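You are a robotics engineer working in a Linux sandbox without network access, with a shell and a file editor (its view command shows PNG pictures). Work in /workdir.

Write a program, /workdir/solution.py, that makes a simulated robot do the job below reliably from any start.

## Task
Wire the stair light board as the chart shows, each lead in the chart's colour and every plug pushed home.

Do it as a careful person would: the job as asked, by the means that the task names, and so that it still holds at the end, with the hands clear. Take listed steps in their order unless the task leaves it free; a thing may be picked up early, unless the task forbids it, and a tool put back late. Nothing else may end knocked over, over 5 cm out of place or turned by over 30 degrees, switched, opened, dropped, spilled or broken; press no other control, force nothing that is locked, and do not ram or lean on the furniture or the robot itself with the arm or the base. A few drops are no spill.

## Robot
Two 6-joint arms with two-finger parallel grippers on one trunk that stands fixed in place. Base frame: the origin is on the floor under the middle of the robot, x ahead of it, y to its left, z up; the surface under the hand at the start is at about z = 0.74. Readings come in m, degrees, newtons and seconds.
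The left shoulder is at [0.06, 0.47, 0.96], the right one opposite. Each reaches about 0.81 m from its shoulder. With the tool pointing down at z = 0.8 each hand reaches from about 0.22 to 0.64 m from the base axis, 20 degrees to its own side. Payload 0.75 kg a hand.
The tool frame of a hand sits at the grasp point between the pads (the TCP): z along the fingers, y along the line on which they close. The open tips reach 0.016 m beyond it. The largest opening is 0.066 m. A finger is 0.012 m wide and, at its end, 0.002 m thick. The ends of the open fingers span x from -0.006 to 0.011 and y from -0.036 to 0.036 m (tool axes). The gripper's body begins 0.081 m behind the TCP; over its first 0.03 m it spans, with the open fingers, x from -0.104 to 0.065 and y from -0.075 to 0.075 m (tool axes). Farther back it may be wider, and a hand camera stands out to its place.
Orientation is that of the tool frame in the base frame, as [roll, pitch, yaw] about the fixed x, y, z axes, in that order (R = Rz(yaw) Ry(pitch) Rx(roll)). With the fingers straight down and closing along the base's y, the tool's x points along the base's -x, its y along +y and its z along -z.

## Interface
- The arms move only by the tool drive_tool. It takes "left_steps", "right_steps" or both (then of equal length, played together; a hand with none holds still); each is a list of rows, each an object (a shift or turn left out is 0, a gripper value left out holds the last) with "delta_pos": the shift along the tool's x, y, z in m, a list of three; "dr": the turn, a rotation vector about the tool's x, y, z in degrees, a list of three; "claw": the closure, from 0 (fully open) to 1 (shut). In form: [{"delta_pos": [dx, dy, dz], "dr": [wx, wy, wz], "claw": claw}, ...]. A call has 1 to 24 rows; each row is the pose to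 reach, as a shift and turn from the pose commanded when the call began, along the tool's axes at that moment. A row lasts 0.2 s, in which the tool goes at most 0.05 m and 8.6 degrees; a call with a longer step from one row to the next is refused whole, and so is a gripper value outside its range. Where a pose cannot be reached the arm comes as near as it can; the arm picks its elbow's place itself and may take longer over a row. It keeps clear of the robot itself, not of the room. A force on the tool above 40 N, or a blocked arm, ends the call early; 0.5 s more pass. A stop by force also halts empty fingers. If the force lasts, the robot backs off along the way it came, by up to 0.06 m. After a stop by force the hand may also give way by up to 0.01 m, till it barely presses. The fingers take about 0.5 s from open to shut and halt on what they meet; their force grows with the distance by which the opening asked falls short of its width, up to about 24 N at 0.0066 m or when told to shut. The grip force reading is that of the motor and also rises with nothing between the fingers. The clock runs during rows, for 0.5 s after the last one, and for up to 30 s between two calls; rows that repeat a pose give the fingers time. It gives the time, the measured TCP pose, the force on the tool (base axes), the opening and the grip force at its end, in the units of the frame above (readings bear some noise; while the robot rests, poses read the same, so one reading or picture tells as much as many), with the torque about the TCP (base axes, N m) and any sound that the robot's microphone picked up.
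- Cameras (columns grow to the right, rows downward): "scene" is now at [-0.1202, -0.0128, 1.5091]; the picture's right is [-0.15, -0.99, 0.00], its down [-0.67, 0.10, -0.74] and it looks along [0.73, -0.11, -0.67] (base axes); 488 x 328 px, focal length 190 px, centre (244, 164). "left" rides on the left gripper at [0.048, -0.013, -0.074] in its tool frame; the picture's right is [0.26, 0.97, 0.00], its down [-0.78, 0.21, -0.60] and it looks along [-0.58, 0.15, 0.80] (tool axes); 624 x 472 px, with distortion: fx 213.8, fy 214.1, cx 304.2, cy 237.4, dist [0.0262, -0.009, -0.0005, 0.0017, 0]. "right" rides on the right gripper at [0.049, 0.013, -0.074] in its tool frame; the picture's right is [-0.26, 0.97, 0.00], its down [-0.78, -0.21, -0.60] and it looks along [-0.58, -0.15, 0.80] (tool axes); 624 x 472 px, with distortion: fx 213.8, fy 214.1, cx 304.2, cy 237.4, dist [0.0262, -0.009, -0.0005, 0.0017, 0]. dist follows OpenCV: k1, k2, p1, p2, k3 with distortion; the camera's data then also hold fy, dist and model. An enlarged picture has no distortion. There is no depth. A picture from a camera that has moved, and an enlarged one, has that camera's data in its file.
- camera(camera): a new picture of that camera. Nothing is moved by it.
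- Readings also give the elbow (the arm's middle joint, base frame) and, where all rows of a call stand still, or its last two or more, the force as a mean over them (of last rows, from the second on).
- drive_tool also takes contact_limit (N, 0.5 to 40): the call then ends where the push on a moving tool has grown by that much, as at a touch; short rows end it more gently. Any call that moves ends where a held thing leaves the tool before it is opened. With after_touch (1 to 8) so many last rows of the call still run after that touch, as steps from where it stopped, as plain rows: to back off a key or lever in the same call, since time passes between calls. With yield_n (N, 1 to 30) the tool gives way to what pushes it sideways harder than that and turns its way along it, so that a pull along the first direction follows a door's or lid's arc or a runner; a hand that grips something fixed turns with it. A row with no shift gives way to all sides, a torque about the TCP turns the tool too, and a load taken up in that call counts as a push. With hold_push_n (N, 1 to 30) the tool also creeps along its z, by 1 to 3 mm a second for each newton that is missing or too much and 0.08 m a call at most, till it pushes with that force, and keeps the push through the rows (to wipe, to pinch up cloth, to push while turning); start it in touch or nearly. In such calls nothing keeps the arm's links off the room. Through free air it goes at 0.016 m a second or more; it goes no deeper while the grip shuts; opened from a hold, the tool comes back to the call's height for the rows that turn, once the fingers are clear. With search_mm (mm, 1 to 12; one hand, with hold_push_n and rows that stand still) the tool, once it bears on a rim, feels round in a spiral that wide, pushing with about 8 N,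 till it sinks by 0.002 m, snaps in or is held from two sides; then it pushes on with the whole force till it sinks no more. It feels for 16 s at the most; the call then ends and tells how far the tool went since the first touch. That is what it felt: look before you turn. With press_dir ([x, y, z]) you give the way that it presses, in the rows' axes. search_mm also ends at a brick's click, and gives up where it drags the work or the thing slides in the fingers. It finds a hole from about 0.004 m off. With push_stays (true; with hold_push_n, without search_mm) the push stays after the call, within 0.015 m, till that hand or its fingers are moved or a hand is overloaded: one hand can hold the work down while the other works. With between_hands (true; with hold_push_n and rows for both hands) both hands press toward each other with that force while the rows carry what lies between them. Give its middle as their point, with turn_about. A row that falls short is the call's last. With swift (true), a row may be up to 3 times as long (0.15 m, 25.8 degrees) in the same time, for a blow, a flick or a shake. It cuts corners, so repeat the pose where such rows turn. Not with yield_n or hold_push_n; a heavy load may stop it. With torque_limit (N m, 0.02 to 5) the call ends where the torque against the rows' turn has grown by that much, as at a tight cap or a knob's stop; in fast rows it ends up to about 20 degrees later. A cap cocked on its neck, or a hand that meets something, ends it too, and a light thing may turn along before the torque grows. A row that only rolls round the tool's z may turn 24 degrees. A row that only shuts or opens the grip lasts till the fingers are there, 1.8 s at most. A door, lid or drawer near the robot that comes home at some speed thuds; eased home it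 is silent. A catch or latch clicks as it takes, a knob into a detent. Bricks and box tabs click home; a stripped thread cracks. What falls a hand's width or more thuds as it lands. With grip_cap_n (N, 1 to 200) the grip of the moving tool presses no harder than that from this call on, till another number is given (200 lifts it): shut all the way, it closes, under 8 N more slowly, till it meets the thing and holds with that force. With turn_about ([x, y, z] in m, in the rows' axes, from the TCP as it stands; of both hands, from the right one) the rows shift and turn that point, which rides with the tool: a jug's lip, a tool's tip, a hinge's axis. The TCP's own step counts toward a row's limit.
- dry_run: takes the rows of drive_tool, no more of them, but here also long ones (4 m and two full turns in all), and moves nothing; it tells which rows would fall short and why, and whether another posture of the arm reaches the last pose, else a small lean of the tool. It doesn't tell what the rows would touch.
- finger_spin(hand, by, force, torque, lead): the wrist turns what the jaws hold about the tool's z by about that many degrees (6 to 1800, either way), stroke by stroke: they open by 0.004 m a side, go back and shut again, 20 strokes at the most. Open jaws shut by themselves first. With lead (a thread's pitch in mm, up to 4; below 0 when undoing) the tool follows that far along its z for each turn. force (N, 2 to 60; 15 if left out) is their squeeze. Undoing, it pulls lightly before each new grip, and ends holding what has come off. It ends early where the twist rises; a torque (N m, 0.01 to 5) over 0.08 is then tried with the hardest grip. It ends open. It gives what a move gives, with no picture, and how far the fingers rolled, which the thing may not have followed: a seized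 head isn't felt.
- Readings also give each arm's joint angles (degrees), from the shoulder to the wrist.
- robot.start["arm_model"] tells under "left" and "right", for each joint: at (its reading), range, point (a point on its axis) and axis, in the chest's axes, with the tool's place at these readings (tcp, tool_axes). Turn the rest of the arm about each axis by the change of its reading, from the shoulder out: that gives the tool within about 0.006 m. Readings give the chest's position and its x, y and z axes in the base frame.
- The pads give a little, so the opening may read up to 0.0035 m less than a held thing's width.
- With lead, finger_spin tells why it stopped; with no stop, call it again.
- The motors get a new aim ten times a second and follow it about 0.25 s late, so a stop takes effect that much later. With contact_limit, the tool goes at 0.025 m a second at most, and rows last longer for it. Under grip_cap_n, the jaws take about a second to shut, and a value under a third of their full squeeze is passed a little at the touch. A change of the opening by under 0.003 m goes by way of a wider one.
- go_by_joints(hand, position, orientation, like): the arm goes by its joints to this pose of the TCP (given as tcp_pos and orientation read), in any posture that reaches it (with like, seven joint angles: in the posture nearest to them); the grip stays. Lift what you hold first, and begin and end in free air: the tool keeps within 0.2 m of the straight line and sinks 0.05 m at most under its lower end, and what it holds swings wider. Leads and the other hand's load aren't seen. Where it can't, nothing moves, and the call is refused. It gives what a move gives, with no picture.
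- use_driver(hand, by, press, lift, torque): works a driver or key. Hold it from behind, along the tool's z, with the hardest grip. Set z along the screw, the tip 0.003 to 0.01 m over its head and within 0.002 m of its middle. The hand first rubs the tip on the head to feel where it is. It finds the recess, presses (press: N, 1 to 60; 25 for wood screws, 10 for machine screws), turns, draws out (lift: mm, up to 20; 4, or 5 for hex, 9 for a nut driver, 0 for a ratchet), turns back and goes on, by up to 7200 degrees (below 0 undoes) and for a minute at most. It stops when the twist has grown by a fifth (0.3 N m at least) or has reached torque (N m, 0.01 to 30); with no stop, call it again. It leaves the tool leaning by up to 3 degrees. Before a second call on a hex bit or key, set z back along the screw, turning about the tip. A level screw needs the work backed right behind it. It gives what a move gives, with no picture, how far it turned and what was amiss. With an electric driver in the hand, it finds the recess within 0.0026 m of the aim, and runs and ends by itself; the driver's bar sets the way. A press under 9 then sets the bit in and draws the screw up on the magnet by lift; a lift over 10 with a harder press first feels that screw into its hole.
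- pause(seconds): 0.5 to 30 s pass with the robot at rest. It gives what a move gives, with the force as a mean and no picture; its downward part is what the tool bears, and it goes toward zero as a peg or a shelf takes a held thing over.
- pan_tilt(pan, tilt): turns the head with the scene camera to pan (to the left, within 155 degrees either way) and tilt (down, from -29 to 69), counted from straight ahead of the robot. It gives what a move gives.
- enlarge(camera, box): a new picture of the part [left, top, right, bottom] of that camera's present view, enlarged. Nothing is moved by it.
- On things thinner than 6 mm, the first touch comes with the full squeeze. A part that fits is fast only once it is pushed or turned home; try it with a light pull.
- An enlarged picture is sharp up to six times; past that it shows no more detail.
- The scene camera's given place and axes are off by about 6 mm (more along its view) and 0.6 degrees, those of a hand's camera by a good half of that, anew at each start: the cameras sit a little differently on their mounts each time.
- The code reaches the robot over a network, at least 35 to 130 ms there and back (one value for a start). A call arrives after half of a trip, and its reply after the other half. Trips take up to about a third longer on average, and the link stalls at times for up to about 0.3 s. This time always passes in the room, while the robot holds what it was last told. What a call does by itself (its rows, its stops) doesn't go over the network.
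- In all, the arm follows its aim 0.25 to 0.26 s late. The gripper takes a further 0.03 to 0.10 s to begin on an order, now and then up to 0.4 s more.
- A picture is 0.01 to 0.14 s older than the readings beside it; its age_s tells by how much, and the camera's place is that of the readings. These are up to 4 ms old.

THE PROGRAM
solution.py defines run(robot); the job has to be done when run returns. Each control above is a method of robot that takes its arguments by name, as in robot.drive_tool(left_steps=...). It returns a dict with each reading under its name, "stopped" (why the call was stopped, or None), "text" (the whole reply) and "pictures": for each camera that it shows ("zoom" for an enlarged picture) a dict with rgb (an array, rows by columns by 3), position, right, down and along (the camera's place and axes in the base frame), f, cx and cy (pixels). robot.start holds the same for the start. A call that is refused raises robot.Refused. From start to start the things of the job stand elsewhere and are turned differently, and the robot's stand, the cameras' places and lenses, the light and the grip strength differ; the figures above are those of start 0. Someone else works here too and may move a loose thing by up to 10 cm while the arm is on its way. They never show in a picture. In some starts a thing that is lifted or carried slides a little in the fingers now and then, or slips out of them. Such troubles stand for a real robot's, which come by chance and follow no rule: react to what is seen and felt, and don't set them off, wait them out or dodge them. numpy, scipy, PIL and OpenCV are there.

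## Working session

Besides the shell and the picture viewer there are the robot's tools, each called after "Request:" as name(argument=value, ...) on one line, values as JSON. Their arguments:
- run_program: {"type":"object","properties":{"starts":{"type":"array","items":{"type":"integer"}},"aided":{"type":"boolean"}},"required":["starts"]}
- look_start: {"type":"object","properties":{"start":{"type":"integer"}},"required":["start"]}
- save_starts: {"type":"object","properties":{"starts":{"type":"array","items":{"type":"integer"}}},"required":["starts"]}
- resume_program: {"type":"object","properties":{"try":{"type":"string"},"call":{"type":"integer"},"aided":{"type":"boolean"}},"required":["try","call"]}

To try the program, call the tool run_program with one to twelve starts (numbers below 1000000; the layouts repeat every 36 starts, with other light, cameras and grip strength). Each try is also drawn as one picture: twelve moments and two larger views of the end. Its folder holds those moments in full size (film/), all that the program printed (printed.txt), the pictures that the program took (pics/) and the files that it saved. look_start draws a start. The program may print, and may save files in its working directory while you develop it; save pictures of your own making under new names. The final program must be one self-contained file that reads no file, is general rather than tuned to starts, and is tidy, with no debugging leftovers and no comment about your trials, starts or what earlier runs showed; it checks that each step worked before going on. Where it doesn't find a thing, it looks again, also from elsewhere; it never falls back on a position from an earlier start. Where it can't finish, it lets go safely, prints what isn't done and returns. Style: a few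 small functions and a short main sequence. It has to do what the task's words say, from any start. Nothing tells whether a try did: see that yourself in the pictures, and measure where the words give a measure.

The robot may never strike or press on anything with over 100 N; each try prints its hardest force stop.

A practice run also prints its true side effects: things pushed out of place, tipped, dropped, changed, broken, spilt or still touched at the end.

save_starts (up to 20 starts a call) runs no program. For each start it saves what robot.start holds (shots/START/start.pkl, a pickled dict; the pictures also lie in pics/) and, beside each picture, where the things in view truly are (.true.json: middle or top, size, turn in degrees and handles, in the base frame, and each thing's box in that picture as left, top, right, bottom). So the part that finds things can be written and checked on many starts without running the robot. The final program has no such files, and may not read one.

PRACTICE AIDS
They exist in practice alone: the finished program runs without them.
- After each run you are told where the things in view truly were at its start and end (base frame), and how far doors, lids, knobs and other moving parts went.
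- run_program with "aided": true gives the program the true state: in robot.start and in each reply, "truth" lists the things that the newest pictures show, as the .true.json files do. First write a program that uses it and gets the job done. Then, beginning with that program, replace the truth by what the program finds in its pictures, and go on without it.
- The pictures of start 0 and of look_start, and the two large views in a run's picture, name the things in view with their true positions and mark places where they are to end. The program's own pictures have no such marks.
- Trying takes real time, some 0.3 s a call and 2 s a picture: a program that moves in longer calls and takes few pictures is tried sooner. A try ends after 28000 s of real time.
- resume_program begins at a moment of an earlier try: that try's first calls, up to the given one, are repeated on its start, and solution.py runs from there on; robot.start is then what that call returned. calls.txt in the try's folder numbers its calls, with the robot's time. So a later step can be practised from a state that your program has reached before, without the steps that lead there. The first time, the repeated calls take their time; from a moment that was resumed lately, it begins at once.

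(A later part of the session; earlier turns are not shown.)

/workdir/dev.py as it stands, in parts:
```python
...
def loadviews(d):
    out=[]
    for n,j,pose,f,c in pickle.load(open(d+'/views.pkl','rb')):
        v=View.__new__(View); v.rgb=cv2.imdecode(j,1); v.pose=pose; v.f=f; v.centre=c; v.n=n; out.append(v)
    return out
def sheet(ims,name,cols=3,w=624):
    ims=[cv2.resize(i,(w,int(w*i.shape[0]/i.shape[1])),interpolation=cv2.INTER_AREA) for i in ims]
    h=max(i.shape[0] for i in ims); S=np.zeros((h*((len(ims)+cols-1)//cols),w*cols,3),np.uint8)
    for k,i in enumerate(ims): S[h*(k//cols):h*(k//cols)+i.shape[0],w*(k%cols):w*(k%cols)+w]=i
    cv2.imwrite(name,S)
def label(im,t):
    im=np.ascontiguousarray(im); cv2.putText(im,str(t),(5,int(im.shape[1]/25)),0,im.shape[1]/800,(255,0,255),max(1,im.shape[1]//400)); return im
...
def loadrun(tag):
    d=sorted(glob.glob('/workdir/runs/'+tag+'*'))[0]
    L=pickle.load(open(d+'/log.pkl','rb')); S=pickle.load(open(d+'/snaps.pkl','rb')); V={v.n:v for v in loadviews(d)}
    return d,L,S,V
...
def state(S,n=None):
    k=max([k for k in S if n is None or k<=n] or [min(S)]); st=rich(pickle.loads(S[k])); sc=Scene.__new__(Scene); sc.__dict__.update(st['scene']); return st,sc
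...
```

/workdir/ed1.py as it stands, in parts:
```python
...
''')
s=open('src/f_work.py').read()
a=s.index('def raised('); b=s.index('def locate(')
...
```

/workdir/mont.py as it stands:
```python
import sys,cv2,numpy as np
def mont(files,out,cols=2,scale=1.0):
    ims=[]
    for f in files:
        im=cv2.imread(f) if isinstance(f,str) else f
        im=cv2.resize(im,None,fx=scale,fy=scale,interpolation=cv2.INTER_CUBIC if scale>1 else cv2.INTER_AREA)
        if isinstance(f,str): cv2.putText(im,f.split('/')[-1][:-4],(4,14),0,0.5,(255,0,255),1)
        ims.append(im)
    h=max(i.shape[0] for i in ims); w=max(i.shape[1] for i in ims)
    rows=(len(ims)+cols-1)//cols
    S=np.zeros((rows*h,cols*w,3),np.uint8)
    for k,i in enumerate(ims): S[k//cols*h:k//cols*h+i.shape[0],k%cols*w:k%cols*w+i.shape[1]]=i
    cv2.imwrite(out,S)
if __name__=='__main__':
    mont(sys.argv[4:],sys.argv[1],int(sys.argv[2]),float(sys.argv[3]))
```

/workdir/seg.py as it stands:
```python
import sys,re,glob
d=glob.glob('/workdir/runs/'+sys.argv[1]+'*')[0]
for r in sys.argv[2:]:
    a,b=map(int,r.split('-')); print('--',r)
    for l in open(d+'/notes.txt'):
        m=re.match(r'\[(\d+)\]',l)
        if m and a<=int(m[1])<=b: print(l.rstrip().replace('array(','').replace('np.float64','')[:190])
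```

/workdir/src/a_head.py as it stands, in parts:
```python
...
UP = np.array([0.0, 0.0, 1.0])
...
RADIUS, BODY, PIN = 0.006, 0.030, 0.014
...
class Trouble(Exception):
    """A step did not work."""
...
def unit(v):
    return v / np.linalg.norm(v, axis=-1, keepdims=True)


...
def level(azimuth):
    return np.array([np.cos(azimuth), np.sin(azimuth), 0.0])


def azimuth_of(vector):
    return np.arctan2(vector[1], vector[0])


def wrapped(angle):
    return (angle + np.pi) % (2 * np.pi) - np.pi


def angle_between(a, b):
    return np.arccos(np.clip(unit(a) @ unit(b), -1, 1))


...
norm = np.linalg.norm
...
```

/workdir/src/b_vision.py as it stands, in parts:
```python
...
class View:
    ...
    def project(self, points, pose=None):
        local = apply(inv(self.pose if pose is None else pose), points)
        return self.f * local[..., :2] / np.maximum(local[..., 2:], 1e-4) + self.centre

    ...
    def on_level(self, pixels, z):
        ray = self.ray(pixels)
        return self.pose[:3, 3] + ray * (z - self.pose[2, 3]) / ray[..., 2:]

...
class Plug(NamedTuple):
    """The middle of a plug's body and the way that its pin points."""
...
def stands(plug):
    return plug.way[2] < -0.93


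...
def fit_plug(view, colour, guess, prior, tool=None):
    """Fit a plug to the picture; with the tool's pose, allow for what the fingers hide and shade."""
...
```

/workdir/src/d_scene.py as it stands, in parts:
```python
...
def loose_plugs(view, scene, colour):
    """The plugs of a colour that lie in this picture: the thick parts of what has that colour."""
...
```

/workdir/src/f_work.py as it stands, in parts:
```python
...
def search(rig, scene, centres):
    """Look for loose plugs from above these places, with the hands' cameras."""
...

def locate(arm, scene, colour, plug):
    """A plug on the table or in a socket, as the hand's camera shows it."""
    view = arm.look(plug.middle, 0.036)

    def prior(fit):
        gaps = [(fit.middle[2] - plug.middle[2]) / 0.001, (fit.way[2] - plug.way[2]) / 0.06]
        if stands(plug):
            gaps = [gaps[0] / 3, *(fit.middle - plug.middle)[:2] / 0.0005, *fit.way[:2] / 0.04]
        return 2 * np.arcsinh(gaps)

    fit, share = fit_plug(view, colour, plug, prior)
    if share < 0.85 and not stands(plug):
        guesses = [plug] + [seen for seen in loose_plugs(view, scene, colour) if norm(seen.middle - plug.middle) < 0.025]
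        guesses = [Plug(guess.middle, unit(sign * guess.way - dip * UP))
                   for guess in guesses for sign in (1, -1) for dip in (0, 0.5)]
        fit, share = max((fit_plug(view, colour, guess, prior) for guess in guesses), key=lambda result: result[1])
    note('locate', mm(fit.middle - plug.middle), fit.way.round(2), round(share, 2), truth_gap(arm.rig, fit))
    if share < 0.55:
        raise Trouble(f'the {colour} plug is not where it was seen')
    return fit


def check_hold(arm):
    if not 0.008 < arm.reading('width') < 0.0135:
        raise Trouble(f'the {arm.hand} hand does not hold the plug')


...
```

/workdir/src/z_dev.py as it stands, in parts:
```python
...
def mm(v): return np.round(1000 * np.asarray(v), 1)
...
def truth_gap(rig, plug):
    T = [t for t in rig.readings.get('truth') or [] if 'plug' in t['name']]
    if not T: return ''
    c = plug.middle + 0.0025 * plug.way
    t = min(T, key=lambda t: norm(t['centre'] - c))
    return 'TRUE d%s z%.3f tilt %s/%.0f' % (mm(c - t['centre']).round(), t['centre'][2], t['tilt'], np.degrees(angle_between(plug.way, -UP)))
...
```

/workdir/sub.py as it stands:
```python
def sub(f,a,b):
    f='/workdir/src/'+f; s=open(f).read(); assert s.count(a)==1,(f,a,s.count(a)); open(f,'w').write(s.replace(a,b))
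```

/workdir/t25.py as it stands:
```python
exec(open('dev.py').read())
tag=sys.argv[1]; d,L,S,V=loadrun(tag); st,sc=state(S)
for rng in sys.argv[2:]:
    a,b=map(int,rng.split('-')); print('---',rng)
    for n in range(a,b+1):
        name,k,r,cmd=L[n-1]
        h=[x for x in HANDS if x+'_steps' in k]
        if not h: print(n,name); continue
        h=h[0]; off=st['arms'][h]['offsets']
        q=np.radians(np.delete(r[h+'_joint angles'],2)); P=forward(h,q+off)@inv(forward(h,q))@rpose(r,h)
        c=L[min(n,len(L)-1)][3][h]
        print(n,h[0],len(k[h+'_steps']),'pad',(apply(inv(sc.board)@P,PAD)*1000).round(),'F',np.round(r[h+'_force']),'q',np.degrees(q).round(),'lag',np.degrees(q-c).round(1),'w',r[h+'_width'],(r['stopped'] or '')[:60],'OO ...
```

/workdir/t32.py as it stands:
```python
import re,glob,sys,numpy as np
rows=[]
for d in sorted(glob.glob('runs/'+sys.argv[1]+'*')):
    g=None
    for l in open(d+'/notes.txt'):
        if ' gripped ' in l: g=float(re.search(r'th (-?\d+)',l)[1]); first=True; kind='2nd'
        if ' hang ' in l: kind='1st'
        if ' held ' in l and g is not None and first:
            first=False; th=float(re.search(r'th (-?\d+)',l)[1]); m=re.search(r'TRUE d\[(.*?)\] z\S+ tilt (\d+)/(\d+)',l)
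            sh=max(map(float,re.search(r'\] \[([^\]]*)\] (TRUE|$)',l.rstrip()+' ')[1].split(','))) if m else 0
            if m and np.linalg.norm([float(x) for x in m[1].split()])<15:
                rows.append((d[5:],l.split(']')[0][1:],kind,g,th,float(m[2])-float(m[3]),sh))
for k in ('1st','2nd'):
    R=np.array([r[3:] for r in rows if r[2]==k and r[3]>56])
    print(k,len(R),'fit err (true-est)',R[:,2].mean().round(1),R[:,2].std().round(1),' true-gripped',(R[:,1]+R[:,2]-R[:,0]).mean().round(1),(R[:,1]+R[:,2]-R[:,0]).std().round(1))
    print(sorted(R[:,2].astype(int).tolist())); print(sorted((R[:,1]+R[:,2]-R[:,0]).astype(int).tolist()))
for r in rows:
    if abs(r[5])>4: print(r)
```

```bash
cd /workdir; sed -i "s/if ' held ' in l and/if '] held ' in l and/" t32.py; python3 t32.py '02[13]'; python3 seg.py 023_start22 408-436 533-545; python3 seg.py 023_start0 452-471
```

```text
1st 51 fit err (true-est) 1.6 1.5  true-gripped 0.7 0.8
[-5, -1, 0, 0, 0, 0, 0, 1, 1, 1, 1, 1, 1, 1, 1, 1, 1, 1, 1, 1, 1, 1, 1, 1, 2, 2, 2, 2, 2, 2, 2, 2, 2, 2, 2, 2, 2, 2, 3, 3, 3, 3, 3, 3, 3, 3, 4, 4, 4, 4, 4]
[-1, -1, -1, 0, 0, 0, 0, 0, 0, 0, 0, 0, 0, 0, 0, 0, 0, 0, 0, 0, 0, 1, 1, 1, 1, 1, 1, 1, 1, 1, 1, 1, 1, 1, 1, 1, 1, 1, 1, 1, 1, 1, 1, 1, 2, 2, 2, 2, 2, 2, 3]
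2nd 50 fit err (true-est) 2.1 2.3  true-gripped 0.5 2.1
[-9, -3, -1, 0, 1, 1, 1, 1, 1, 1, 1, 1, 1, 1, 1, 1, 1, 2, 2, 2, 2, 2, 2, 2, 2, 2, 2, 2, 2, 2, 2, 2, 3, 3, 3, 3, 3, 3, 3, 3, 4, 4, 4, 5, 5, 5, 5, 6, 6, 6]
[-10, -2, -1, -1, -1, -1, 0, 0, 0, 0, 0, 0, 0, 0, 0, 0, 0, 0, 0, 0, 0, 0, 0, 0, 1, 1, 1, 1, 1, 1, 1, 1, 1, 1, 1, 1, 1, 1, 1, 1, 2, 2, 2, 2, 2, 2, 2, 2, 3, 8]
('021_start0', '565', '2nd', 80.0, 75.0, 5.0, 0.8)
('021_start16', '372', '1st', 34.0, 11.0, 86.0, 0.29)
('021_start22', '335', '2nd', 80.0, 76.0, 6.0, 0.8)
('021_start22', '430', '2nd', 80.0, 74.0, 6.0, 0.67)
('021_start6', '192', '1st', 70.0, 76.0, -5.0, 0.7)
('023_start0', '426', '2nd', 80.0, 76.0, 5.0, 0.79)
('023_start22', '178', '2nd', 80.0, 75.0, 5.0, 0.85)
('023_start22', '543', '2nd', 80.0, 79.0, -9.0, 0.75)
('023_start22', '659', '2nd', 80.0, 74.0, 6.0, 0.95)
('023_start8', '310', '2nd', 80.0, 75.0, 5.0, 0.8)
-- 408-436
[408] board 0.84 0.0
[408] snap 5 loose 7 standing 7 home t 650.6
[408] LANDED ([-149. ,    0.9,    6. ]), (104.2), (140.0))
[408] PLAN 8.6 left [0.389 0.086 0.782] th70 g0 (0.7) -> supply L b35 sw-30 (2.6)
[412] locate [-0.3  1.   1.8] [ 0.7   0.71 -0.1 ] 0.96 TRUE d[-4. -1. -1.] z0.784 tilt 82/85
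[418] at grasp [-0.8 -0.7 -0.2]
[419] gripped 0.0106 [ 8.2 -0.  12.7] th 70 piv [ 6.1 -0.1]
[422] held [ 7.4  0.1 13.5] th 66 piv [ 5.7 -0.8] [0.84, 0.82, 0.85] TRUE d[-2. -3. -1.] z0.807 tilt 34/32
[422] socket [-0.5 -0.2 -1. ] 0.62 tip [0.7 1.  8.6]
[426] over [ 0.4 -0.6  3.3] [ 0.1  1.  -0. ]
[427] set in [-1.2 -1.3 -1.1] TRUE d[-3. -4. -2.] z0.798 tilt 33/31
[428] set in [-0.  -0.1 -2.2] TRUE d[-3. -3. -1.] z0.796 tilt 33/31
[429] set in [-0.  -0.  -2.1] TRUE d[-2. -2. -1.] z0.796 tilt 31/31
[436] vaulted 0.2
-- 533-545
[533] board 0.81 0.0
[533] snap 3 loose 9 standing 9 home t 836.1
[533] LANDED ([-247.1,   23. ,  -29.6]), (122.2), (-162.0))
[533] PLAN 4.3 left [0.415 0.184 0.746] th90 g8 (0.9) -> downstairs COM b55 sw-30 (1.2)
[536] locate [-1.9 -0.4  2.8] [-0.06  0.99 -0.1 ] 0.74 TRUE d[-3. -1. -0.] z0.749 tilt 72/84
[539] at grasp [ 0.2 -1.  -0.2]
[540] gripped 0.0106 [ 7.   0.  11.1] th 80 piv [4.6 0.2]
[543] held [ 6.6  0.4 11.6] th 79 piv [ 4.2 -0.3] [0.74, 0.72, 0.75] TRUE d[-3. -3. -1.] z0.811 tilt 14/23
[543] socket [ 0.1 -1.1 -0.3] 1.0 tip [-1.1 -0.  10.7]
[544] over [ 0.3 -1.1  2.1] [-0.2  1.  -0. ]
[545] set in [ 1.1 -2.5  2. ] TRUE d[-3. -2. -0.] z0.802 tilt 14/23
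-- 452-471
[452] PLAN 14.3 left [0.543 0.194 0.746] th80 g16 (2.7) -> downstairs COM b30 sw15 (8.9) L[-241.   50.]
[456] locate [ 1.3  0.8 -3.2] [-1.   -0.05 -0.  ] 0.98 TRUE d[ 1. -3. -3.] z0.746 tilt 90/90
[462] at grasp [-1.1 -1.  -0.4]
[463] gripped 0.0105 [ 7.8  0.  16.4] th 80 piv [ 6.2 -4.9]
[465] hang ([[[  59.,    0., -214.])]], 'mate side', (41.8), 'trail', (107.0))
[468] held [ 7.3  0.  16.7] th 78 piv [ 6.  -5.1] [0.94, 0.89, 0.92] TRUE d[ 0. -5. -4.] z0.806 tilt 51/48
[468] socket [ 1.3 -0.5 -0.8] 1.0 tip [-0.6 -0.7 11.5]
[471] over [ 0.8 -1.2  2.3] [-0.9  0.5 -0. ]
```

```bash
cd /workdir; cat > t33.py <<'EOF'
exec(open('dev.py').read())
ims=[]
for a in sys.argv[1:]:
    tag,ns=a.split(':'); d=glob.glob('runs/'+tag)[0]; V=loadviews(d)
    ims+=[label(v.rgb[:,:,::-1],tag[4:]+' %d'%v.n) for v in V if v.n in map(int,ns.split(','))]
sheet(ims,'v/a.png',3,600)
EOF
python3 t33.py 023_start0:498,499,502 023_start16:453,455,457 023_start22:339,368,406
```

```text
(no output)
```

View /workdir/v/a.png

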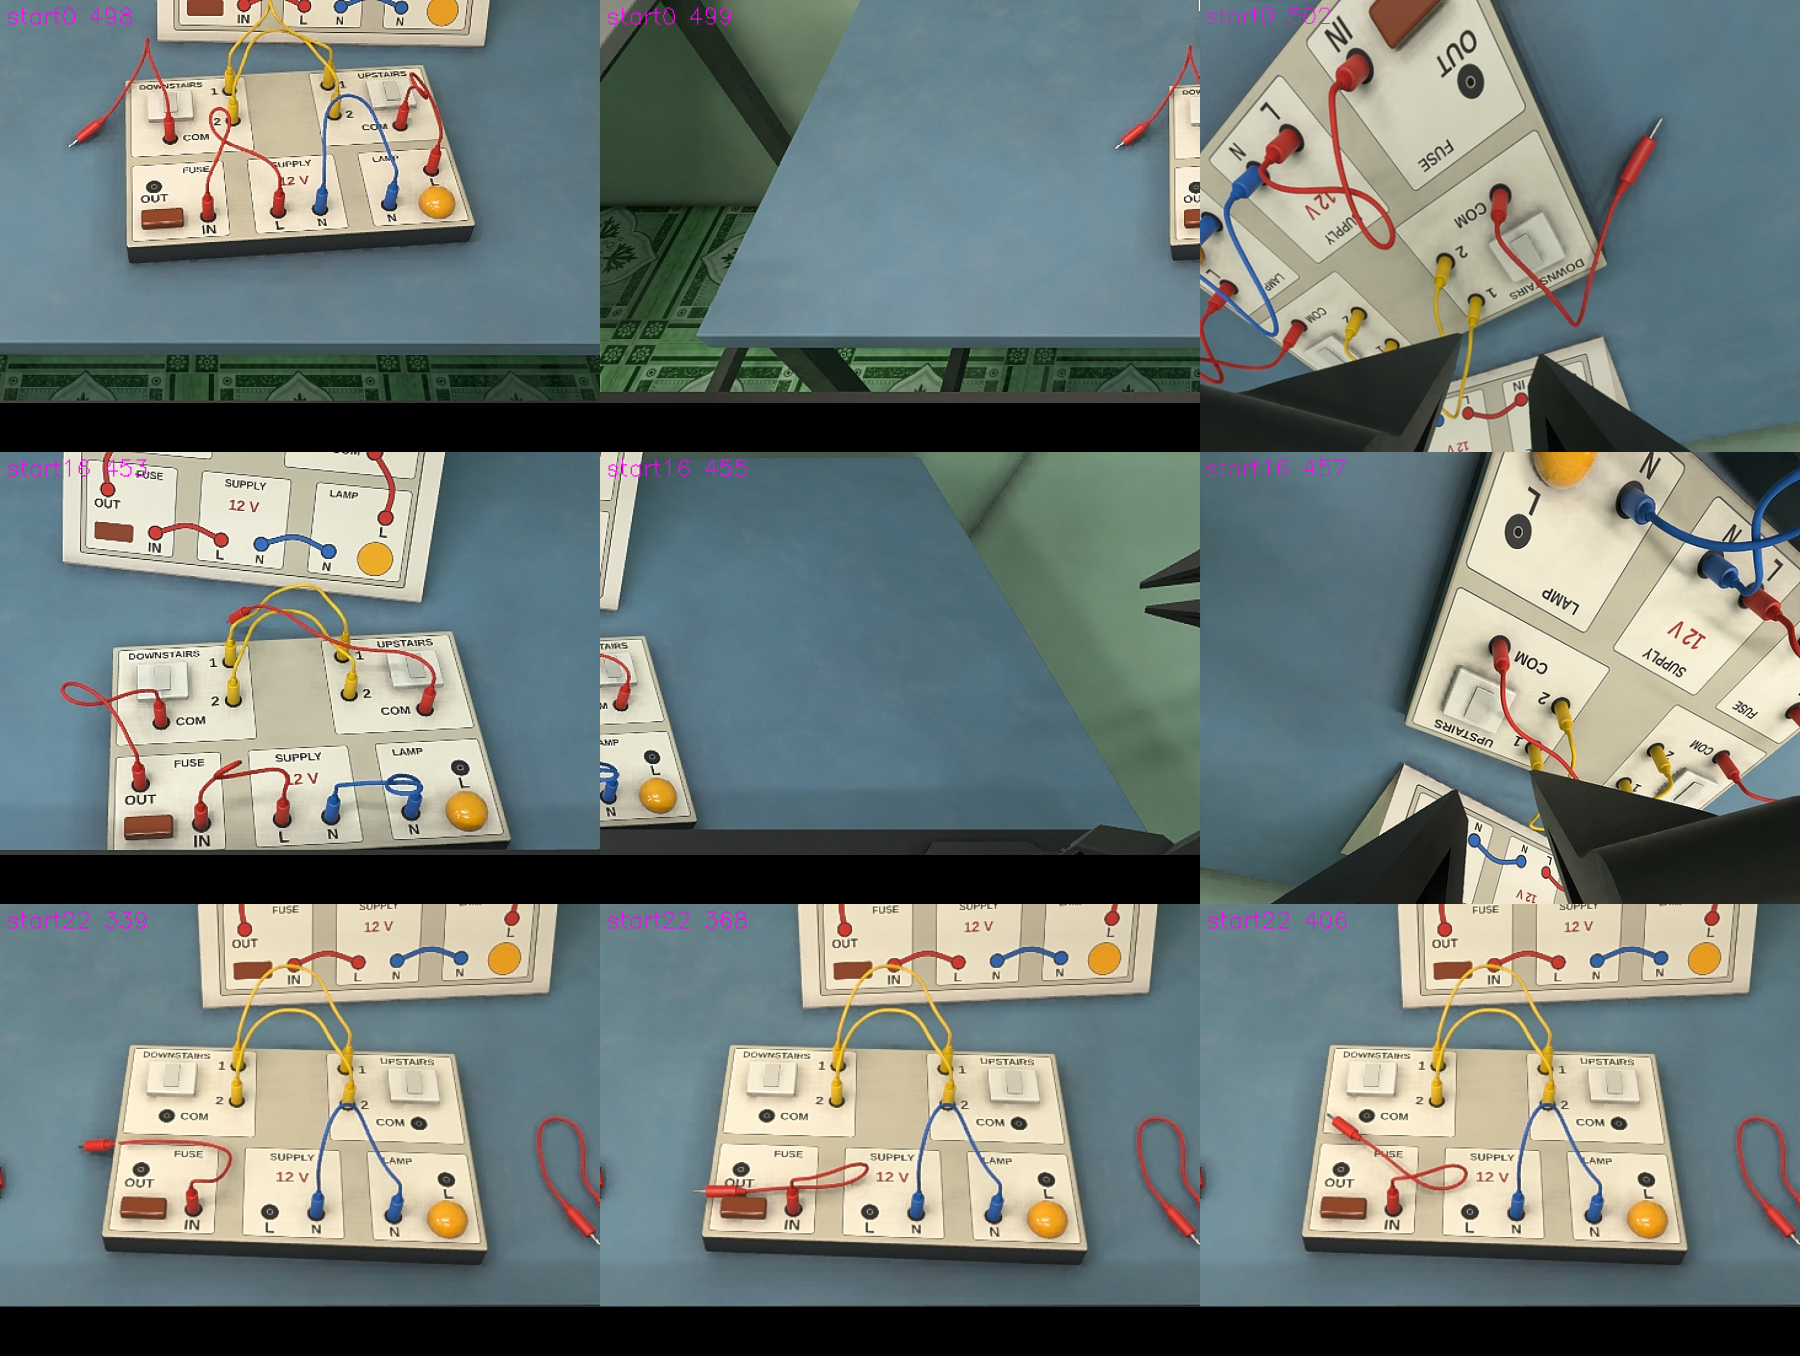

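```bash
cd /workdir; python3 seg.py 023_start16 418-432; python3 t25.py 023_start16 424-431; grep -h " hang " runs/023*/notes.txt | sed 's/array(//g; s/np.float64//g' | cut -c1-120; cat t11.py
```

```text
-- 418-432
[418] PLAN 22.2 left [0.335 0.202 0.746] th60 g0 (12.6) -> upstairs COM b45 sw0 (9.4) L[244.  35.]
[422] locate [-2.6 -0.3  1. ] [-0.98 -0.22  0.01] 0.92 TRUE d[-2.  4.  1.] z0.746 tilt 90/90
[424] at grasp [ 1.  -0.5 -0.1]
[425] gripped 0.0103 [ 4.4  0.  14.5] th 60 piv [ 3.6 -2.5]
[428] hang ([[]], 'mate side', (41.9), 'trail', (-14.0))
[432] held [ 4.3  0.7 15.6] th 60 piv [ 4.1 -3.6] [0.96, 0.94, 0.96] TRUE d[-2.  1.  3.] z0.811 tilt 15/16
[432] socket [-0.2 -0.6  0.8] 1.0 tip [1.2 1.8 9. ]
--- 424-431
424 l 2 pad [-259.   31.  -28.] F [ 2. -1.  3.] q [31. 42. 94. 26. 68. 31.] lag [-0.1  0.5 -0.2 -0.3  0.1  0.3] w 0.0206  
425 l 1 pad [-258.   31.  -28.] F [-0.  0.  4.] q [31. 42. 94. 26. 68. 31.] lag [-0.1  0.5 -0.2 -0.2  0.1  0.2] w 0.0103  
426 l 24 pad [ 30.  -2. 133.] F [-1.  2.  1.] q [63. 60. 19.  6. 91. 18.] lag [ 0.2  1.1 -0.4  0.   0.7  0.3] w 0.0103  
427 l 4 pad [103. -20.  82.] F [-8. 19. 10.] q [68. 68. 16.  2. 72.  1.] lag [-0.  -0.2 -3.2  0.1  2.7  0.5] w 0.0103  
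428 pause
429 l 12 pad [134.  23.  50.] F [  9. -20.  -5.] q [65. 59. 47.  4. 29. -2.] lag [ 0.2  2.7 -0.4  0.2  0.6 -0.3] w 0.0103  
430 l 3 pad [133.  23.  35.] F [-4.  7.  3.] q [65. 60. 48.  4. 27. -2.] lag [ 0.1  0.6  0.5  0.3  0.1 -0.5] w 0.0103  
431 l 3 pad [134.  25.  43.] F [-1.  0. -6.] q [65. 60. 47.  3. 28. -2.] lag [ 0.1  2.5  0.2  0.2  0.9 -0.3] w 0.0103  
[59] hang ([[[  55.,   -0., -193.])]], 'mate side', (41.7), 'trail', (112.0))
[138] hang ([[[  60.,   -1., -201.])]], 'mate side', (41.8), 'trail', (-90.0))
[217] hang ([[[  46.,  -43., -191.])]], 'mate side', (-41.6), 'trail', (41.0))
[314] hang ([[[  50.,    9., -198.])]], 'mate side', (-41.7), 'trail', (-84.0))
[387] hang ([[[  51.,   20., -195.])]], 'mate side', (-41.7), 'trail', (-95.0))
[465] hang ([[[  59.,    0., -214.])]], 'mate side', (41.8), 'trail', (107.0))
[521] hang ([[]], 'mate side', (0.0), 'trail', (-58.0))
[59] hang ([[[  44.,   13., -200.])]], 'mate side', (42.0), 'trail', (81.0))
[130] hang ([[]], 'mate side', (-42.0), 'trail', (-76.0))
[208] hang ([[[  74.,   36., -190.])]], 'mate side', (40.8), 'trail', (-52.0))
[281] hang ([[[  35.,  -22., -190.])]], 'mate side', (-43.0), 'trail', (56.0))
[351] hang ([[[  60.,    4., -197.])]], 'mate side', (-42.2), 'trail', (-103.0))
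[428] hang ([[]], 'mate side', (41.9), 'trail', (-14.0))
[470] hang ([[[  35.,  -21., -202.])]], 'mate side', (0.0), 'trail', (-94.0))
[60] hang ([[[  72.,   -8., -192.])]], 'mate side', (-40.0), 'trail', (80.0))
[142] hang ([[[  45.,   13., -190.])]], 'mate side', (41.7), 'trail', (-103.0))
[216] hang ([[[  96.,  -13., -198.])]], 'mate side', (-41.7), 'trail', (-9.0))
[317] hang ([[[   5.,    7., -197.])]], 'mate side', (41.8), 'trail', (96.0))
[353] hang ([[[  19.,  -12., -194.])]], 'mate side', (0.0), 'trail', (81.0))
[390] hang ([[[  14.,  -12., -194.])]], 'mate side', (0.0), 'trail', (81.0))
[508] hang ([[[  53.,   10., -195.])]], 'mate side', (41.8), 'trail', (98.0))
[620] hang ([[[  52.,    1., -196.])]], 'mate side', (-33.9), 'trail', (-119.0))
[59] hang ([[[  46.,    9., -195.])]], 'mate side', (41.9), 'trail', (-114.0))
[183] hang ([[[  62.,   -2., -199.])]], 'mate side', (-46.1), 'trail', (81.0))
[269] hang ([[[  55.,   10., -206.])]], 'mate side', (-41.8), 'trail', (-101.0))
[355] hang ([[]], 'mate side', (-41.9), 'trail', (94.0))
[420] hang ([[]], 'mate side', (114.4), 'trail', (64.0))
[500] hang ([[[  62.,   -4., -213.])]], 'mate side', (42.1), 'trail', (88.0))
[608] hang ([[[  48.,    1., -196.])]], 'mate side', (39.2), 'trail', (-89.0))
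exec(open('dev.py').read())
note=print
W=[Wire('yellow',('downstairs 1','upstairs 1')),Wire('yellow',('downstairs 2','upstairs 2')),Wire('red',('downstairs COM','fuse OUT')),Wire('red',('upstairs COM','lamp L')),Wire('red',('fuse IN','supply L')),Wire('blue',('lamp N','supply N'))]
def truth_scene(s):
    if os.path.exists(f'runs/021_start{s}'):
        o=state(pickle.load(open(f'runs/021_start{s}/snaps.pkl','rb')),0)[1]; sc=Scene(o.board,W,o.chart); sc.loose=o.loose; return sc
    T={}
    for c in ('scene','left','right'):
        for t in json.load(open(f'shots/{s}/pics/000_{c}.true.json'))['things']: T[(t['name'],tuple(t['centre']))]=t
    T=list(T.values()); B=[t for t in T if 'board' in t['name']][0]
    board=frame([*B['centre'][:2],BOARD_Z],about(2,np.radians(B['yaw'])))
    c=board[:3,3]; chart=np.array([[c[0]+.2,c[1]+.2,.74],[c[0]+.2,c[1]-.2,.74],[c[0]+.33,c[1]-.2,1.0],[c[0]+.33,c[1]+.2,1.0]])
    sc=Scene(board,W,chart)
    sc.loose=[(t['name'].split()[0],Plug(np.array(t['centre']),level(np.radians(t['yaw']-90)))) for t in T if 'plug' in t['name']]
    return sc
def ps(sc,p):
    if not p.pick: return 'NONE'
    return '%.1f %s th%.0f (%.1f) -> %s b%.0f sw%.0f (%.1f)'%(p.cost,p.pick.hand[0],np.degrees(p.pick.angle),p.pick.cost,p.socket.replace('stairs',''),np.degrees(p.seat.angle),np.degrees(wrapped(azimuth_of(p.seat.across)-bearing(p.seat.hand,sc.socket(p.socket)))),p.seat.cost)+('' if p.trail is None else ' L%s'%(apply(inv(sc.board),sc.socket(p.socket)+0.12*p.trail)[:2]*1000).round())
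def arch(sc,w,toward):
    a,b=(sc.socket(e)+0.042*UP for e in w.ends); d=norm(a-b); side=unit(np.cross(UP,b-a)); side*=np.sign(side@(toward-a))
    h=0.045 if d>0.1 else 0.06; lean=0.2 if d>0.1 else 0.9; t=np.linspace(0,np.pi,60)[:,None]
    P=(a+b)/2+np.cos(t)*(a-b)/2+h*np.sin(t)*(np.cos(lean*np.sin(t))*UP+np.sin(lean*np.sin(t))*side)
    return np.concatenate([P+0.005*np.array(o) for o in itertools.product((-1,0,1),repeat=3)])
if __name__=='__main__':
  order=[int(c) for c in sys.argv[1]]
  for s in map(int,sys.argv[2:]):
    sc=truth_scene(s); print('start',s,sc.board[:2,3],len(sc.loose)); t=time.time(); pts=np.zeros((0,3))
    for w in [W[i] for i in order]:
        plugs=sc.lying(w.colour) or [Plug(np.array([0.45,-0.4,0.746]),level(np.pi))]
        p=best(plan_first(sc,w,lead) for lead in leads_of(plugs))
        if not p.pick: print('  NONE',w.colour,[p.middle[:2] for c,p in sc.loose if c==w.colour]); sc.standing.update({e:w.colour for e in w.ends}); continue
        sc.loose=[(c,x) for c,x in sc.loose if c!=w.colour or norm(x.middle-p.plug.middle)>0.05]
        sc.standing[p.socket]=w.colour; o=[e for e in w.ends if e!=p.socket][0]
        pl=lying_at(sc,sc.socket(p.socket)+0.12*p.trail,p.trail); p2=plan_into(sc,pl,openings(sc,[o]),sc.obstacles(pl),p.socket); sc.standing[o]=w.colour
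        pts=np.r_[pts,arch(sc,w,pl.middle)]; sc.cables=cable_map(pts)
        print('  ',ps(sc,p),'||',ps(sc,p2))
    print(round(time.time()-t,1))
```

```bash
cd /workdir; grep -h " locate " runs/02[13]*/notes.txt | sed 's/array(//g' | awk '{print}' | python3 -c "
import sys,re
for l in sys.stdin:
    m=re.search(r'\] ([\d.]+) TRUE d\[(.*?)\] z(\S+) tilt (\d+)/(\d+)',l)
    if m and (float(m[1])<0.85 or abs(int(m[4])-int(m[5]))>3): print(l.rstrip()[:130])
"; grep -h " locate " runs/02[13]*/notes.txt | wc -l;  grep -h " stood " -B1 runs/023*/notes.txt | grep held | sed 's/\] \[[-0-9., ]*\] TRUE/] TRUE/' | cut -c1-120 | awk '{print $1, $(NF-1), $NF}' | tr '\n' ' '
```

```text
[472] locate [ 0.3 -3.   6. ] [-0.8  -0.6   0.01] 0.22 TRUE d[ 1. -5.  6.] z0.782 tilt 90/91
[480] locate [-0.6  1.6  0.1] [-0.88  0.48  0.02] 0.21 TRUE d[-2.  4.  0.] z0.782 tilt 90/91
[119] locate [ 4.1 -3.1 -2.7] [-0.96  0.27  0.01] 0.81 TRUE d[ 1. -1. -3.] z0.746 tilt 90/90
[411] locate [-1.1 -0.3  0.9] [-0.42 -0.91  0.02] 0.81 TRUE d[-1. -1.  1.] z0.782 tilt 90/91
[389] locate [-1.4 -2.   0.3] [-0.36 -0.93  0.  ] 0.69 TRUE d[ 4. -1.  0.] z0.782 tilt 90/90
[406] locate [0. 0. 0.] [-0.13 -0.99  0.  ] 0.0 TRUE d[-20.   4. -43.] z0.789 tilt 0/90
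[413] locate [0. 0. 0.] [-0.96 -0.29 -0.  ] 0.0 TRUE d[ 80.  58. -43.] z0.789 tilt 1/90
[420] locate [0. 0. 0.] [-0.13 -0.99  0.  ] 0.0 TRUE d[-20.   4. -43.] z0.789 tilt 1/90
[427] locate [0. 0. 0.] [-0.13 -0.99  0.  ] 0.0 TRUE d[-20.   6. -43.] z0.789 tilt 4/90
[434] locate [0. 0. 0.] [-0.96 -0.29 -0.  ] 0.0 TRUE d[ 31.  10. -43.] z0.789 tilt 2/90
[468] locate [-2.9  1.8 -0.6] [-0.9   0.44  0.  ] 0.98 TRUE d[  77. -315.  -44.] z0.789 tilt 0/90
[503] locate [ 1.3 -0.2 -0.7] [ 0.98 -0.21 -0.02] 0.84 TRUE d[-30.  14.  -8.] z0.789 tilt 0/89
[264] locate [ 0.4  3.1 -1.6] [ 0.13  0.99 -0.02] 0.81 TRUE d[-1. -3. -4.] z0.782 tilt 90/89
[266] locate [-0.  -0.3 -0.4] [ 0.13  0.99 -0.02] 0.68 TRUE d[-2. -3. -4.] z0.782 tilt 90/89
[418] locate [-5.  -0.4  1.6] [-0.34 -0.87 -0.35] 0.76 TRUE d[-3. -5. -4.] z0.751 tilt 68/70
[160] locate [ 0.9 -0.4 -0.7] [ 0.84 -0.54 -0.03] 0.92 TRUE d[ 71. -12.  -6.] z0.789 tilt 0/89
[506] locate [-2.9  2.5  5.3] [-0.56 -0.78 -0.27] 0.8 TRUE d[0. 4. 2.] z0.749 tilt 73/74
[53] locate [ 3.8 -2.4 -2.7] [-0.96  0.27  0.01] 0.83 TRUE d[-0. -1. -3.] z0.746 tilt 90/90
[536] locate [-1.9 -0.4  2.8] [-0.06  0.99 -0.1 ] 0.74 TRUE d[-3. -1. -0.] z0.749 tilt 72/84
[651] locate [-4.7  0.   2.3] [-0.4  -0.86 -0.31] 0.84 TRUE d[-0. -1. -2.] z0.749 tilt 72/72
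[410] locate [-6.3  2.1  5.2] [-0.81  0.5  -0.32] 0.97 TRUE d[-102.  -76.  -39.] z0.789 tilt 1/71
[449] locate [-5.9 -0.7  5. ] [-0.94 -0.13 -0.31] 0.97 TRUE d[-98. -62. -39.] z0.789 tilt 0/72
[537] locate [-10.6  -2.9   9.5] [ 0.16 -0.88  0.44] 0.65 TRUE d[ 2. -8.  4.] z0.753 tilt 63/116
[548] locate [-10.7  -3.    9.3] [ 0.16 -0.87  0.46] 0.67 TRUE d[ 2. -7.  3.] z0.753 tilt 63/117
[559] locate [-10.3  -2.6   8.8] [-0.16  0.87 -0.46] 0.78 TRUE d[ 1. -3.  1.] z0.753 tilt 63/63
[640] locate [-9.9  1.7 10.4] [-0.2  -0.89 -0.41] 0.67 TRUE d[-2. -2.  1.] z0.754 tilt 61/66
[724] locate [ 2.4 -2.5 -0.2] [-0.83  0.54 -0.11] 0.51 TRUE d[ 6. -6. -6.] z0.789 tilt 1/84
180
[73] tilt 1/1 [112] tilt 1/0 [157] tilt 7/3 [192] tilt 1/3 [232] tilt 3/9 [247] tilt 4/6 [283] tilt 0/1 [326] tilt 2/2 [360] tilt 2/4 [403] tilt 2/4 [437] tilt 0/3 [483] tilt 5/2 [572] tilt 2/1 [71] tilt 1/2 [103] tilt 6/7 [143] tilt 0/6 [181] tilt 0/3 [222] tilt 2/3 [255] tilt 0/7 [293] tilt 1/2 [327] tilt 4/4 [363] tilt 3/1 [402] tilt 12/12 [443] tilt 3/1 [525] tilt 2/2 [76] tilt 1/1 [115] tilt 2/2 [156] tilt 0/1 [188] tilt 1/2 [231] tilt 2/2 [270] tilt 2/10 [288] tilt 7/10 [328] tilt 6/1 [437] tilt 0/12 [481] tilt 1/1 [520] tilt 3/5 [554] tilt 17/7 [595] tilt 4/1 [634] tilt 2/2 [671] tilt 1/5 [75] tilt 1/2 [111] tilt 5/2 [196] tilt 1/1 [238] tilt 3/2 [285] tilt 3/3 [320] tilt 4/2 [370] tilt 1/46 [387] tilt 1/57 [433] tilt 0/2 [472] tilt 0/1 [520] tilt 10/4 [581] tilt 5/5 [623] tilt 3/7 [661] tilt 2/2 
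```

```bash
cd /workdir; cat > ed3.py <<'EOF'
from sub import sub
s=open('src/f_work.py').read()
a=s.index('def locate('); b=s.index('def check_hold(')
s=s[:a]+'''def rest_height(way):
    """How high over its floor the middle of a plug is that lies flat or, held up by its cable, on its front."""
    return RADIUS * norm(way[:2]) + BODY / 2 * abs(way[2])


def locate(arm, scene, colour, plug):
    """A plug on the table or in a socket, as the hand's camera shows it."""
    view = arm.look(plug.middle, 0.036)
    floor = plug.middle[2] - rest_height(plug.way)

    def prior(fit):
        height = (fit.middle[2] - floor - rest_height(fit.way)) / 0.0015
        if stands(plug):
            return 2 * np.arcsinh([height / 2, *(fit.middle - plug.middle)[:2] / 0.0005, *fit.way[:2] / 0.04])
        return 2 * np.arcsinh([height, max(0, fit.way[2]) / 0.03])

    fit, share = fit_plug(view, colour, plug, prior)
    if share < 0.93 and not stands(plug):
        seen = [other for other in loose_plugs(view, scene, colour) if norm(other.middle - plug.middle) < 0.025]
        ways = [(guess, unit(sign * level(azimuth_of(guess.way)) - dip * UP))
                for guess in (fit, *seen) for sign in (1, -1) for dip in (0, 0.3, 0.6)]
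        guesses = [Plug(view.on_level(view.project(guess.middle), floor + rest_height(way)), way) for guess, way in ways]
        fit, share = max([(fit, share)] + [fit_plug(view, colour, guess, prior) for guess in guesses],
                         key=lambda result: result[1])
    note('locate', mm(fit.middle - plug.middle), fit.way.round(2), round(share, 2), truth_gap(arm.rig, fit))
    if share < 0.55:
        raise Trouble(f'the {colour} plug is not where it was seen')
    return fit


'''+s[b:]
open('src/f_work.py','w').write(s)
EOF
python3 ed3.py; cat > t34.py <<'EOF'
exec(open('dev.py').read())
import re
note=lambda *a:None; mm=lambda v:np.round(1000*np.asarray(v),1); truth_gap=lambda *a:''
OUT=[]
class A:
    rig=None
    def look(s,*a): return s.v
for d in sorted(glob.glob('runs/02[13]*')):
    d,L,S,V=loadrun(d[5:])
    for l in open(d+'/notes.txt'):
        m=re.match(r'\[(\d+)\] locate .*\] ([\d.]+) TRUE d\[(.*?)\] z(\S+) tilt (\d+)/(\d+)',l)
        if not m or int(m[6])<30: continue
        n=int(m[1]); v=V[n]; st,sc=state(S,n)
        if not hasattr(sc,'cables'): sc.cables=None
        c=np.array(v.rgb.shape[1::-1])/2
        if not sc.loose: continue
        col,p=min(sc.loose,key=lambda cp:norm(v.project(cp[1].middle)-c))
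        if norm(v.project(p.middle)-c)>150: continue
        T=[t for t in L[n-1][2].get('truth') or [] if 'plug' in t['name'] and norm(t['centre']-p.middle)<0.025 and t['tilt']>30]
        a=A(); a.v=v; t0=time.time()
        try: f=locate(a,sc,col,p)
        except Trouble: print(d,n,'trouble',m[2]); continue
        if not T: continue
        t=min(T,key=lambda t:norm(t['centre']-f.middle))
        tilt=np.degrees(angle_between(f.way,-UP)); dy=np.degrees(wrapped(azimuth_of(f.way)-np.radians(t['yaw']-90)))
        OUT.append((tilt-t['tilt'],int(m[6])-int(m[5]),dy,time.time()-t0))
        if abs(tilt-t['tilt'])>2.5 or t['tilt']<85 or abs(dy)>5: print(d,n,col,'true',t['tilt'],'old',m[6],'new %.0f'%tilt,'dyaw %.0f'%dy,mm(f.middle+0.0025*f.way-t['centre']).round(),m[3])
O=np.array(OUT); print(len(O),np.median(np.abs(O),0),np.percentile(np.abs(O),90,0))
EOF
python3 t34.py
```

```text
/workdir/runs/021_start0 160 yellow true 88 old 86 new 85 dyaw -1 [-2. -3. -1.] -2. -3. -1.
/workdir/runs/021_start0 452 red true 72 old 70 new 70 dyaw -4 [-2. -2. -2.] -2. -2. -3.
/workdir/runs/021_start16 215 red true 72 old 73 new 73 dyaw 2 [-2.  3. -0.] -2.  3. -0.
/workdir/runs/021_start16 472 trouble 0.22
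/workdir/runs/021_start16 480 trouble 0.21
/workdir/runs/021_start22 259 red true 72 old 72 new 72 dyaw -2 [-2. -1. -1.] -2. -1. -1.
/workdir/runs/021_start22 326 red true 78 old 77 new 77 dyaw -72 [-1. -0. -1.] -1. -0. -0.
/workdir/runs/021_start6 292 red true 72 old 73 new 74 dyaw -2 [ 5. -1. -1.]  5. -1. -0.
/workdir/runs/021_start6 406 trouble 0.0
/workdir/runs/021_start6 413 trouble 0.0
/workdir/runs/021_start6 420 trouble 0.0
/workdir/runs/021_start6 427 trouble 0.0
/workdir/runs/021_start6 434 trouble 0.0
/workdir/runs/021_start7 308 red true 72 old 73 new 72 dyaw -4 [-2.  1. -0.] -2.  1. -0.
/workdir/runs/021_start8 224 red true 90 old 90 new 90 dyaw 180 [ 0. -2. -0.]  0. -2. -0.
/workdir/runs/021_start8 296 red true 72 old 72 new 72 dyaw -4 [-1. -1. -1.] -1. -1. -1.
/workdir/runs/021_start8 298 red true 72 old 72 new 73 dyaw -4 [-0. -1.  0.] -0. -1.  0.
/workdir/runs/021_start8 310 red true 72 old 71 new 72 dyaw -4 [ 0. -1.  0.]  0. -1.  0.
/workdir/runs/021_start8 312 red true 72 old 71 new 71 dyaw -4 [-0. -1.  0.] -0. -1.  0.
/workdir/runs/023_start0 342 red true 65 old 64 new 64 dyaw 159 [-3. -3. -2.] -3. -3. -2.
/workdir/runs/023_start0 418 red true 68 old 70 new 67 dyaw 157 [-3. -5. -4.] -3. -5. -4.
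/workdir/runs/023_start0 420 red true 68 old 67 new 68 dyaw 157 [-3. -5. -4.] -3. -5. -4.
/workdir/runs/023_start16 87 red true 90 old 90 new 90 dyaw -180 [-2.  3.  2.] -2.  2.  2.
/workdir/runs/023_start16 379 red true 83 old 83 new 83 dyaw 178 [-2.  3.  2.] -2.  3.  2.
/workdir/runs/023_start16 506 red true 73 old 74 new 73 dyaw -11 [0. 4. 2.] 0. 4. 2.
/workdir/runs/023_start16 508 red true 73 old 72 new 72 dyaw -11 [0. 3. 2.] 0. 3. 2.
/workdir/runs/023_start22 248 blue true 90 old 90 new 90 dyaw -179 [-2. -1. -1.] -2. -1. -1.
/workdir/runs/023_start22 412 red true 82 old 85 new 83 dyaw -25 [-3. -1. -1.] -4. -1. -1.
/workdir/runs/023_start22 459 red true 90 old 90 new 90 dyaw -180 [-3. -2. -0.] -3. -2. -0.
/workdir/runs/023_start22 536 red true 72 old 84 new 84 dyaw -164 [-3. -1. -1.] -3. -1. -0.
/workdir/runs/023_start22 651 red true 72 old 72 new 72 dyaw 144 [-0. -1. -1.] -0. -1. -2.
/workdir/runs/023_start22 653 red true 72 old 73 new 73 dyaw 144 [-1. -1. -1.] -1. -1. -1.
/workdir/runs/023_start8 301 red true 69 old 68 new 68 dyaw 160 [-0. -1.  0.] -0. -1.  0.
/workdir/runs/023_start8 537 red true 63 old 116 new 62 dyaw -170 [ 1. -3.  1.]  2. -8.  4.
/workdir/runs/023_start8 540 red true 63 old 62 new 62 dyaw -170 [ 1. -2.  1.]  1. -2.  1.
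/workdir/runs/023_start8 548 red true 63 old 117 new 62 dyaw -170 [ 1. -3.  1.]  2. -7.  3.
/workdir/runs/023_start8 551 red true 63 old 63 new 61 dyaw -170 [ 1. -2.  1.]  1. -2.  1.
/workdir/runs/023_start8 559 red true 63 old 63 new 63 dyaw -170 [ 1. -3.  0.]  1. -3.  1.
/workdir/runs/023_start8 561 red true 63 old 63 new 63 dyaw -170 [ 1. -3.  1.]  1. -3.  1.
/workdir/runs/023_start8 640 red true 61 old 66 new 62 dyaw -12 [-2. -2.  1.] -2. -2.  1.
/workdir/runs/023_start8 642 red true 61 old 60 new 60 dyaw -12 [-1. -2.  1.] -2. -2.  1.
136 [0.5172 1.     0.5326 0.2834] [  1.3437   1.     157.8804   4.2116]
```

```bash
cd /workdir; python3 t33.py 023_start22:536,437,442 021_start16:472,480 023_start8:724
```

```text
(no output)
```

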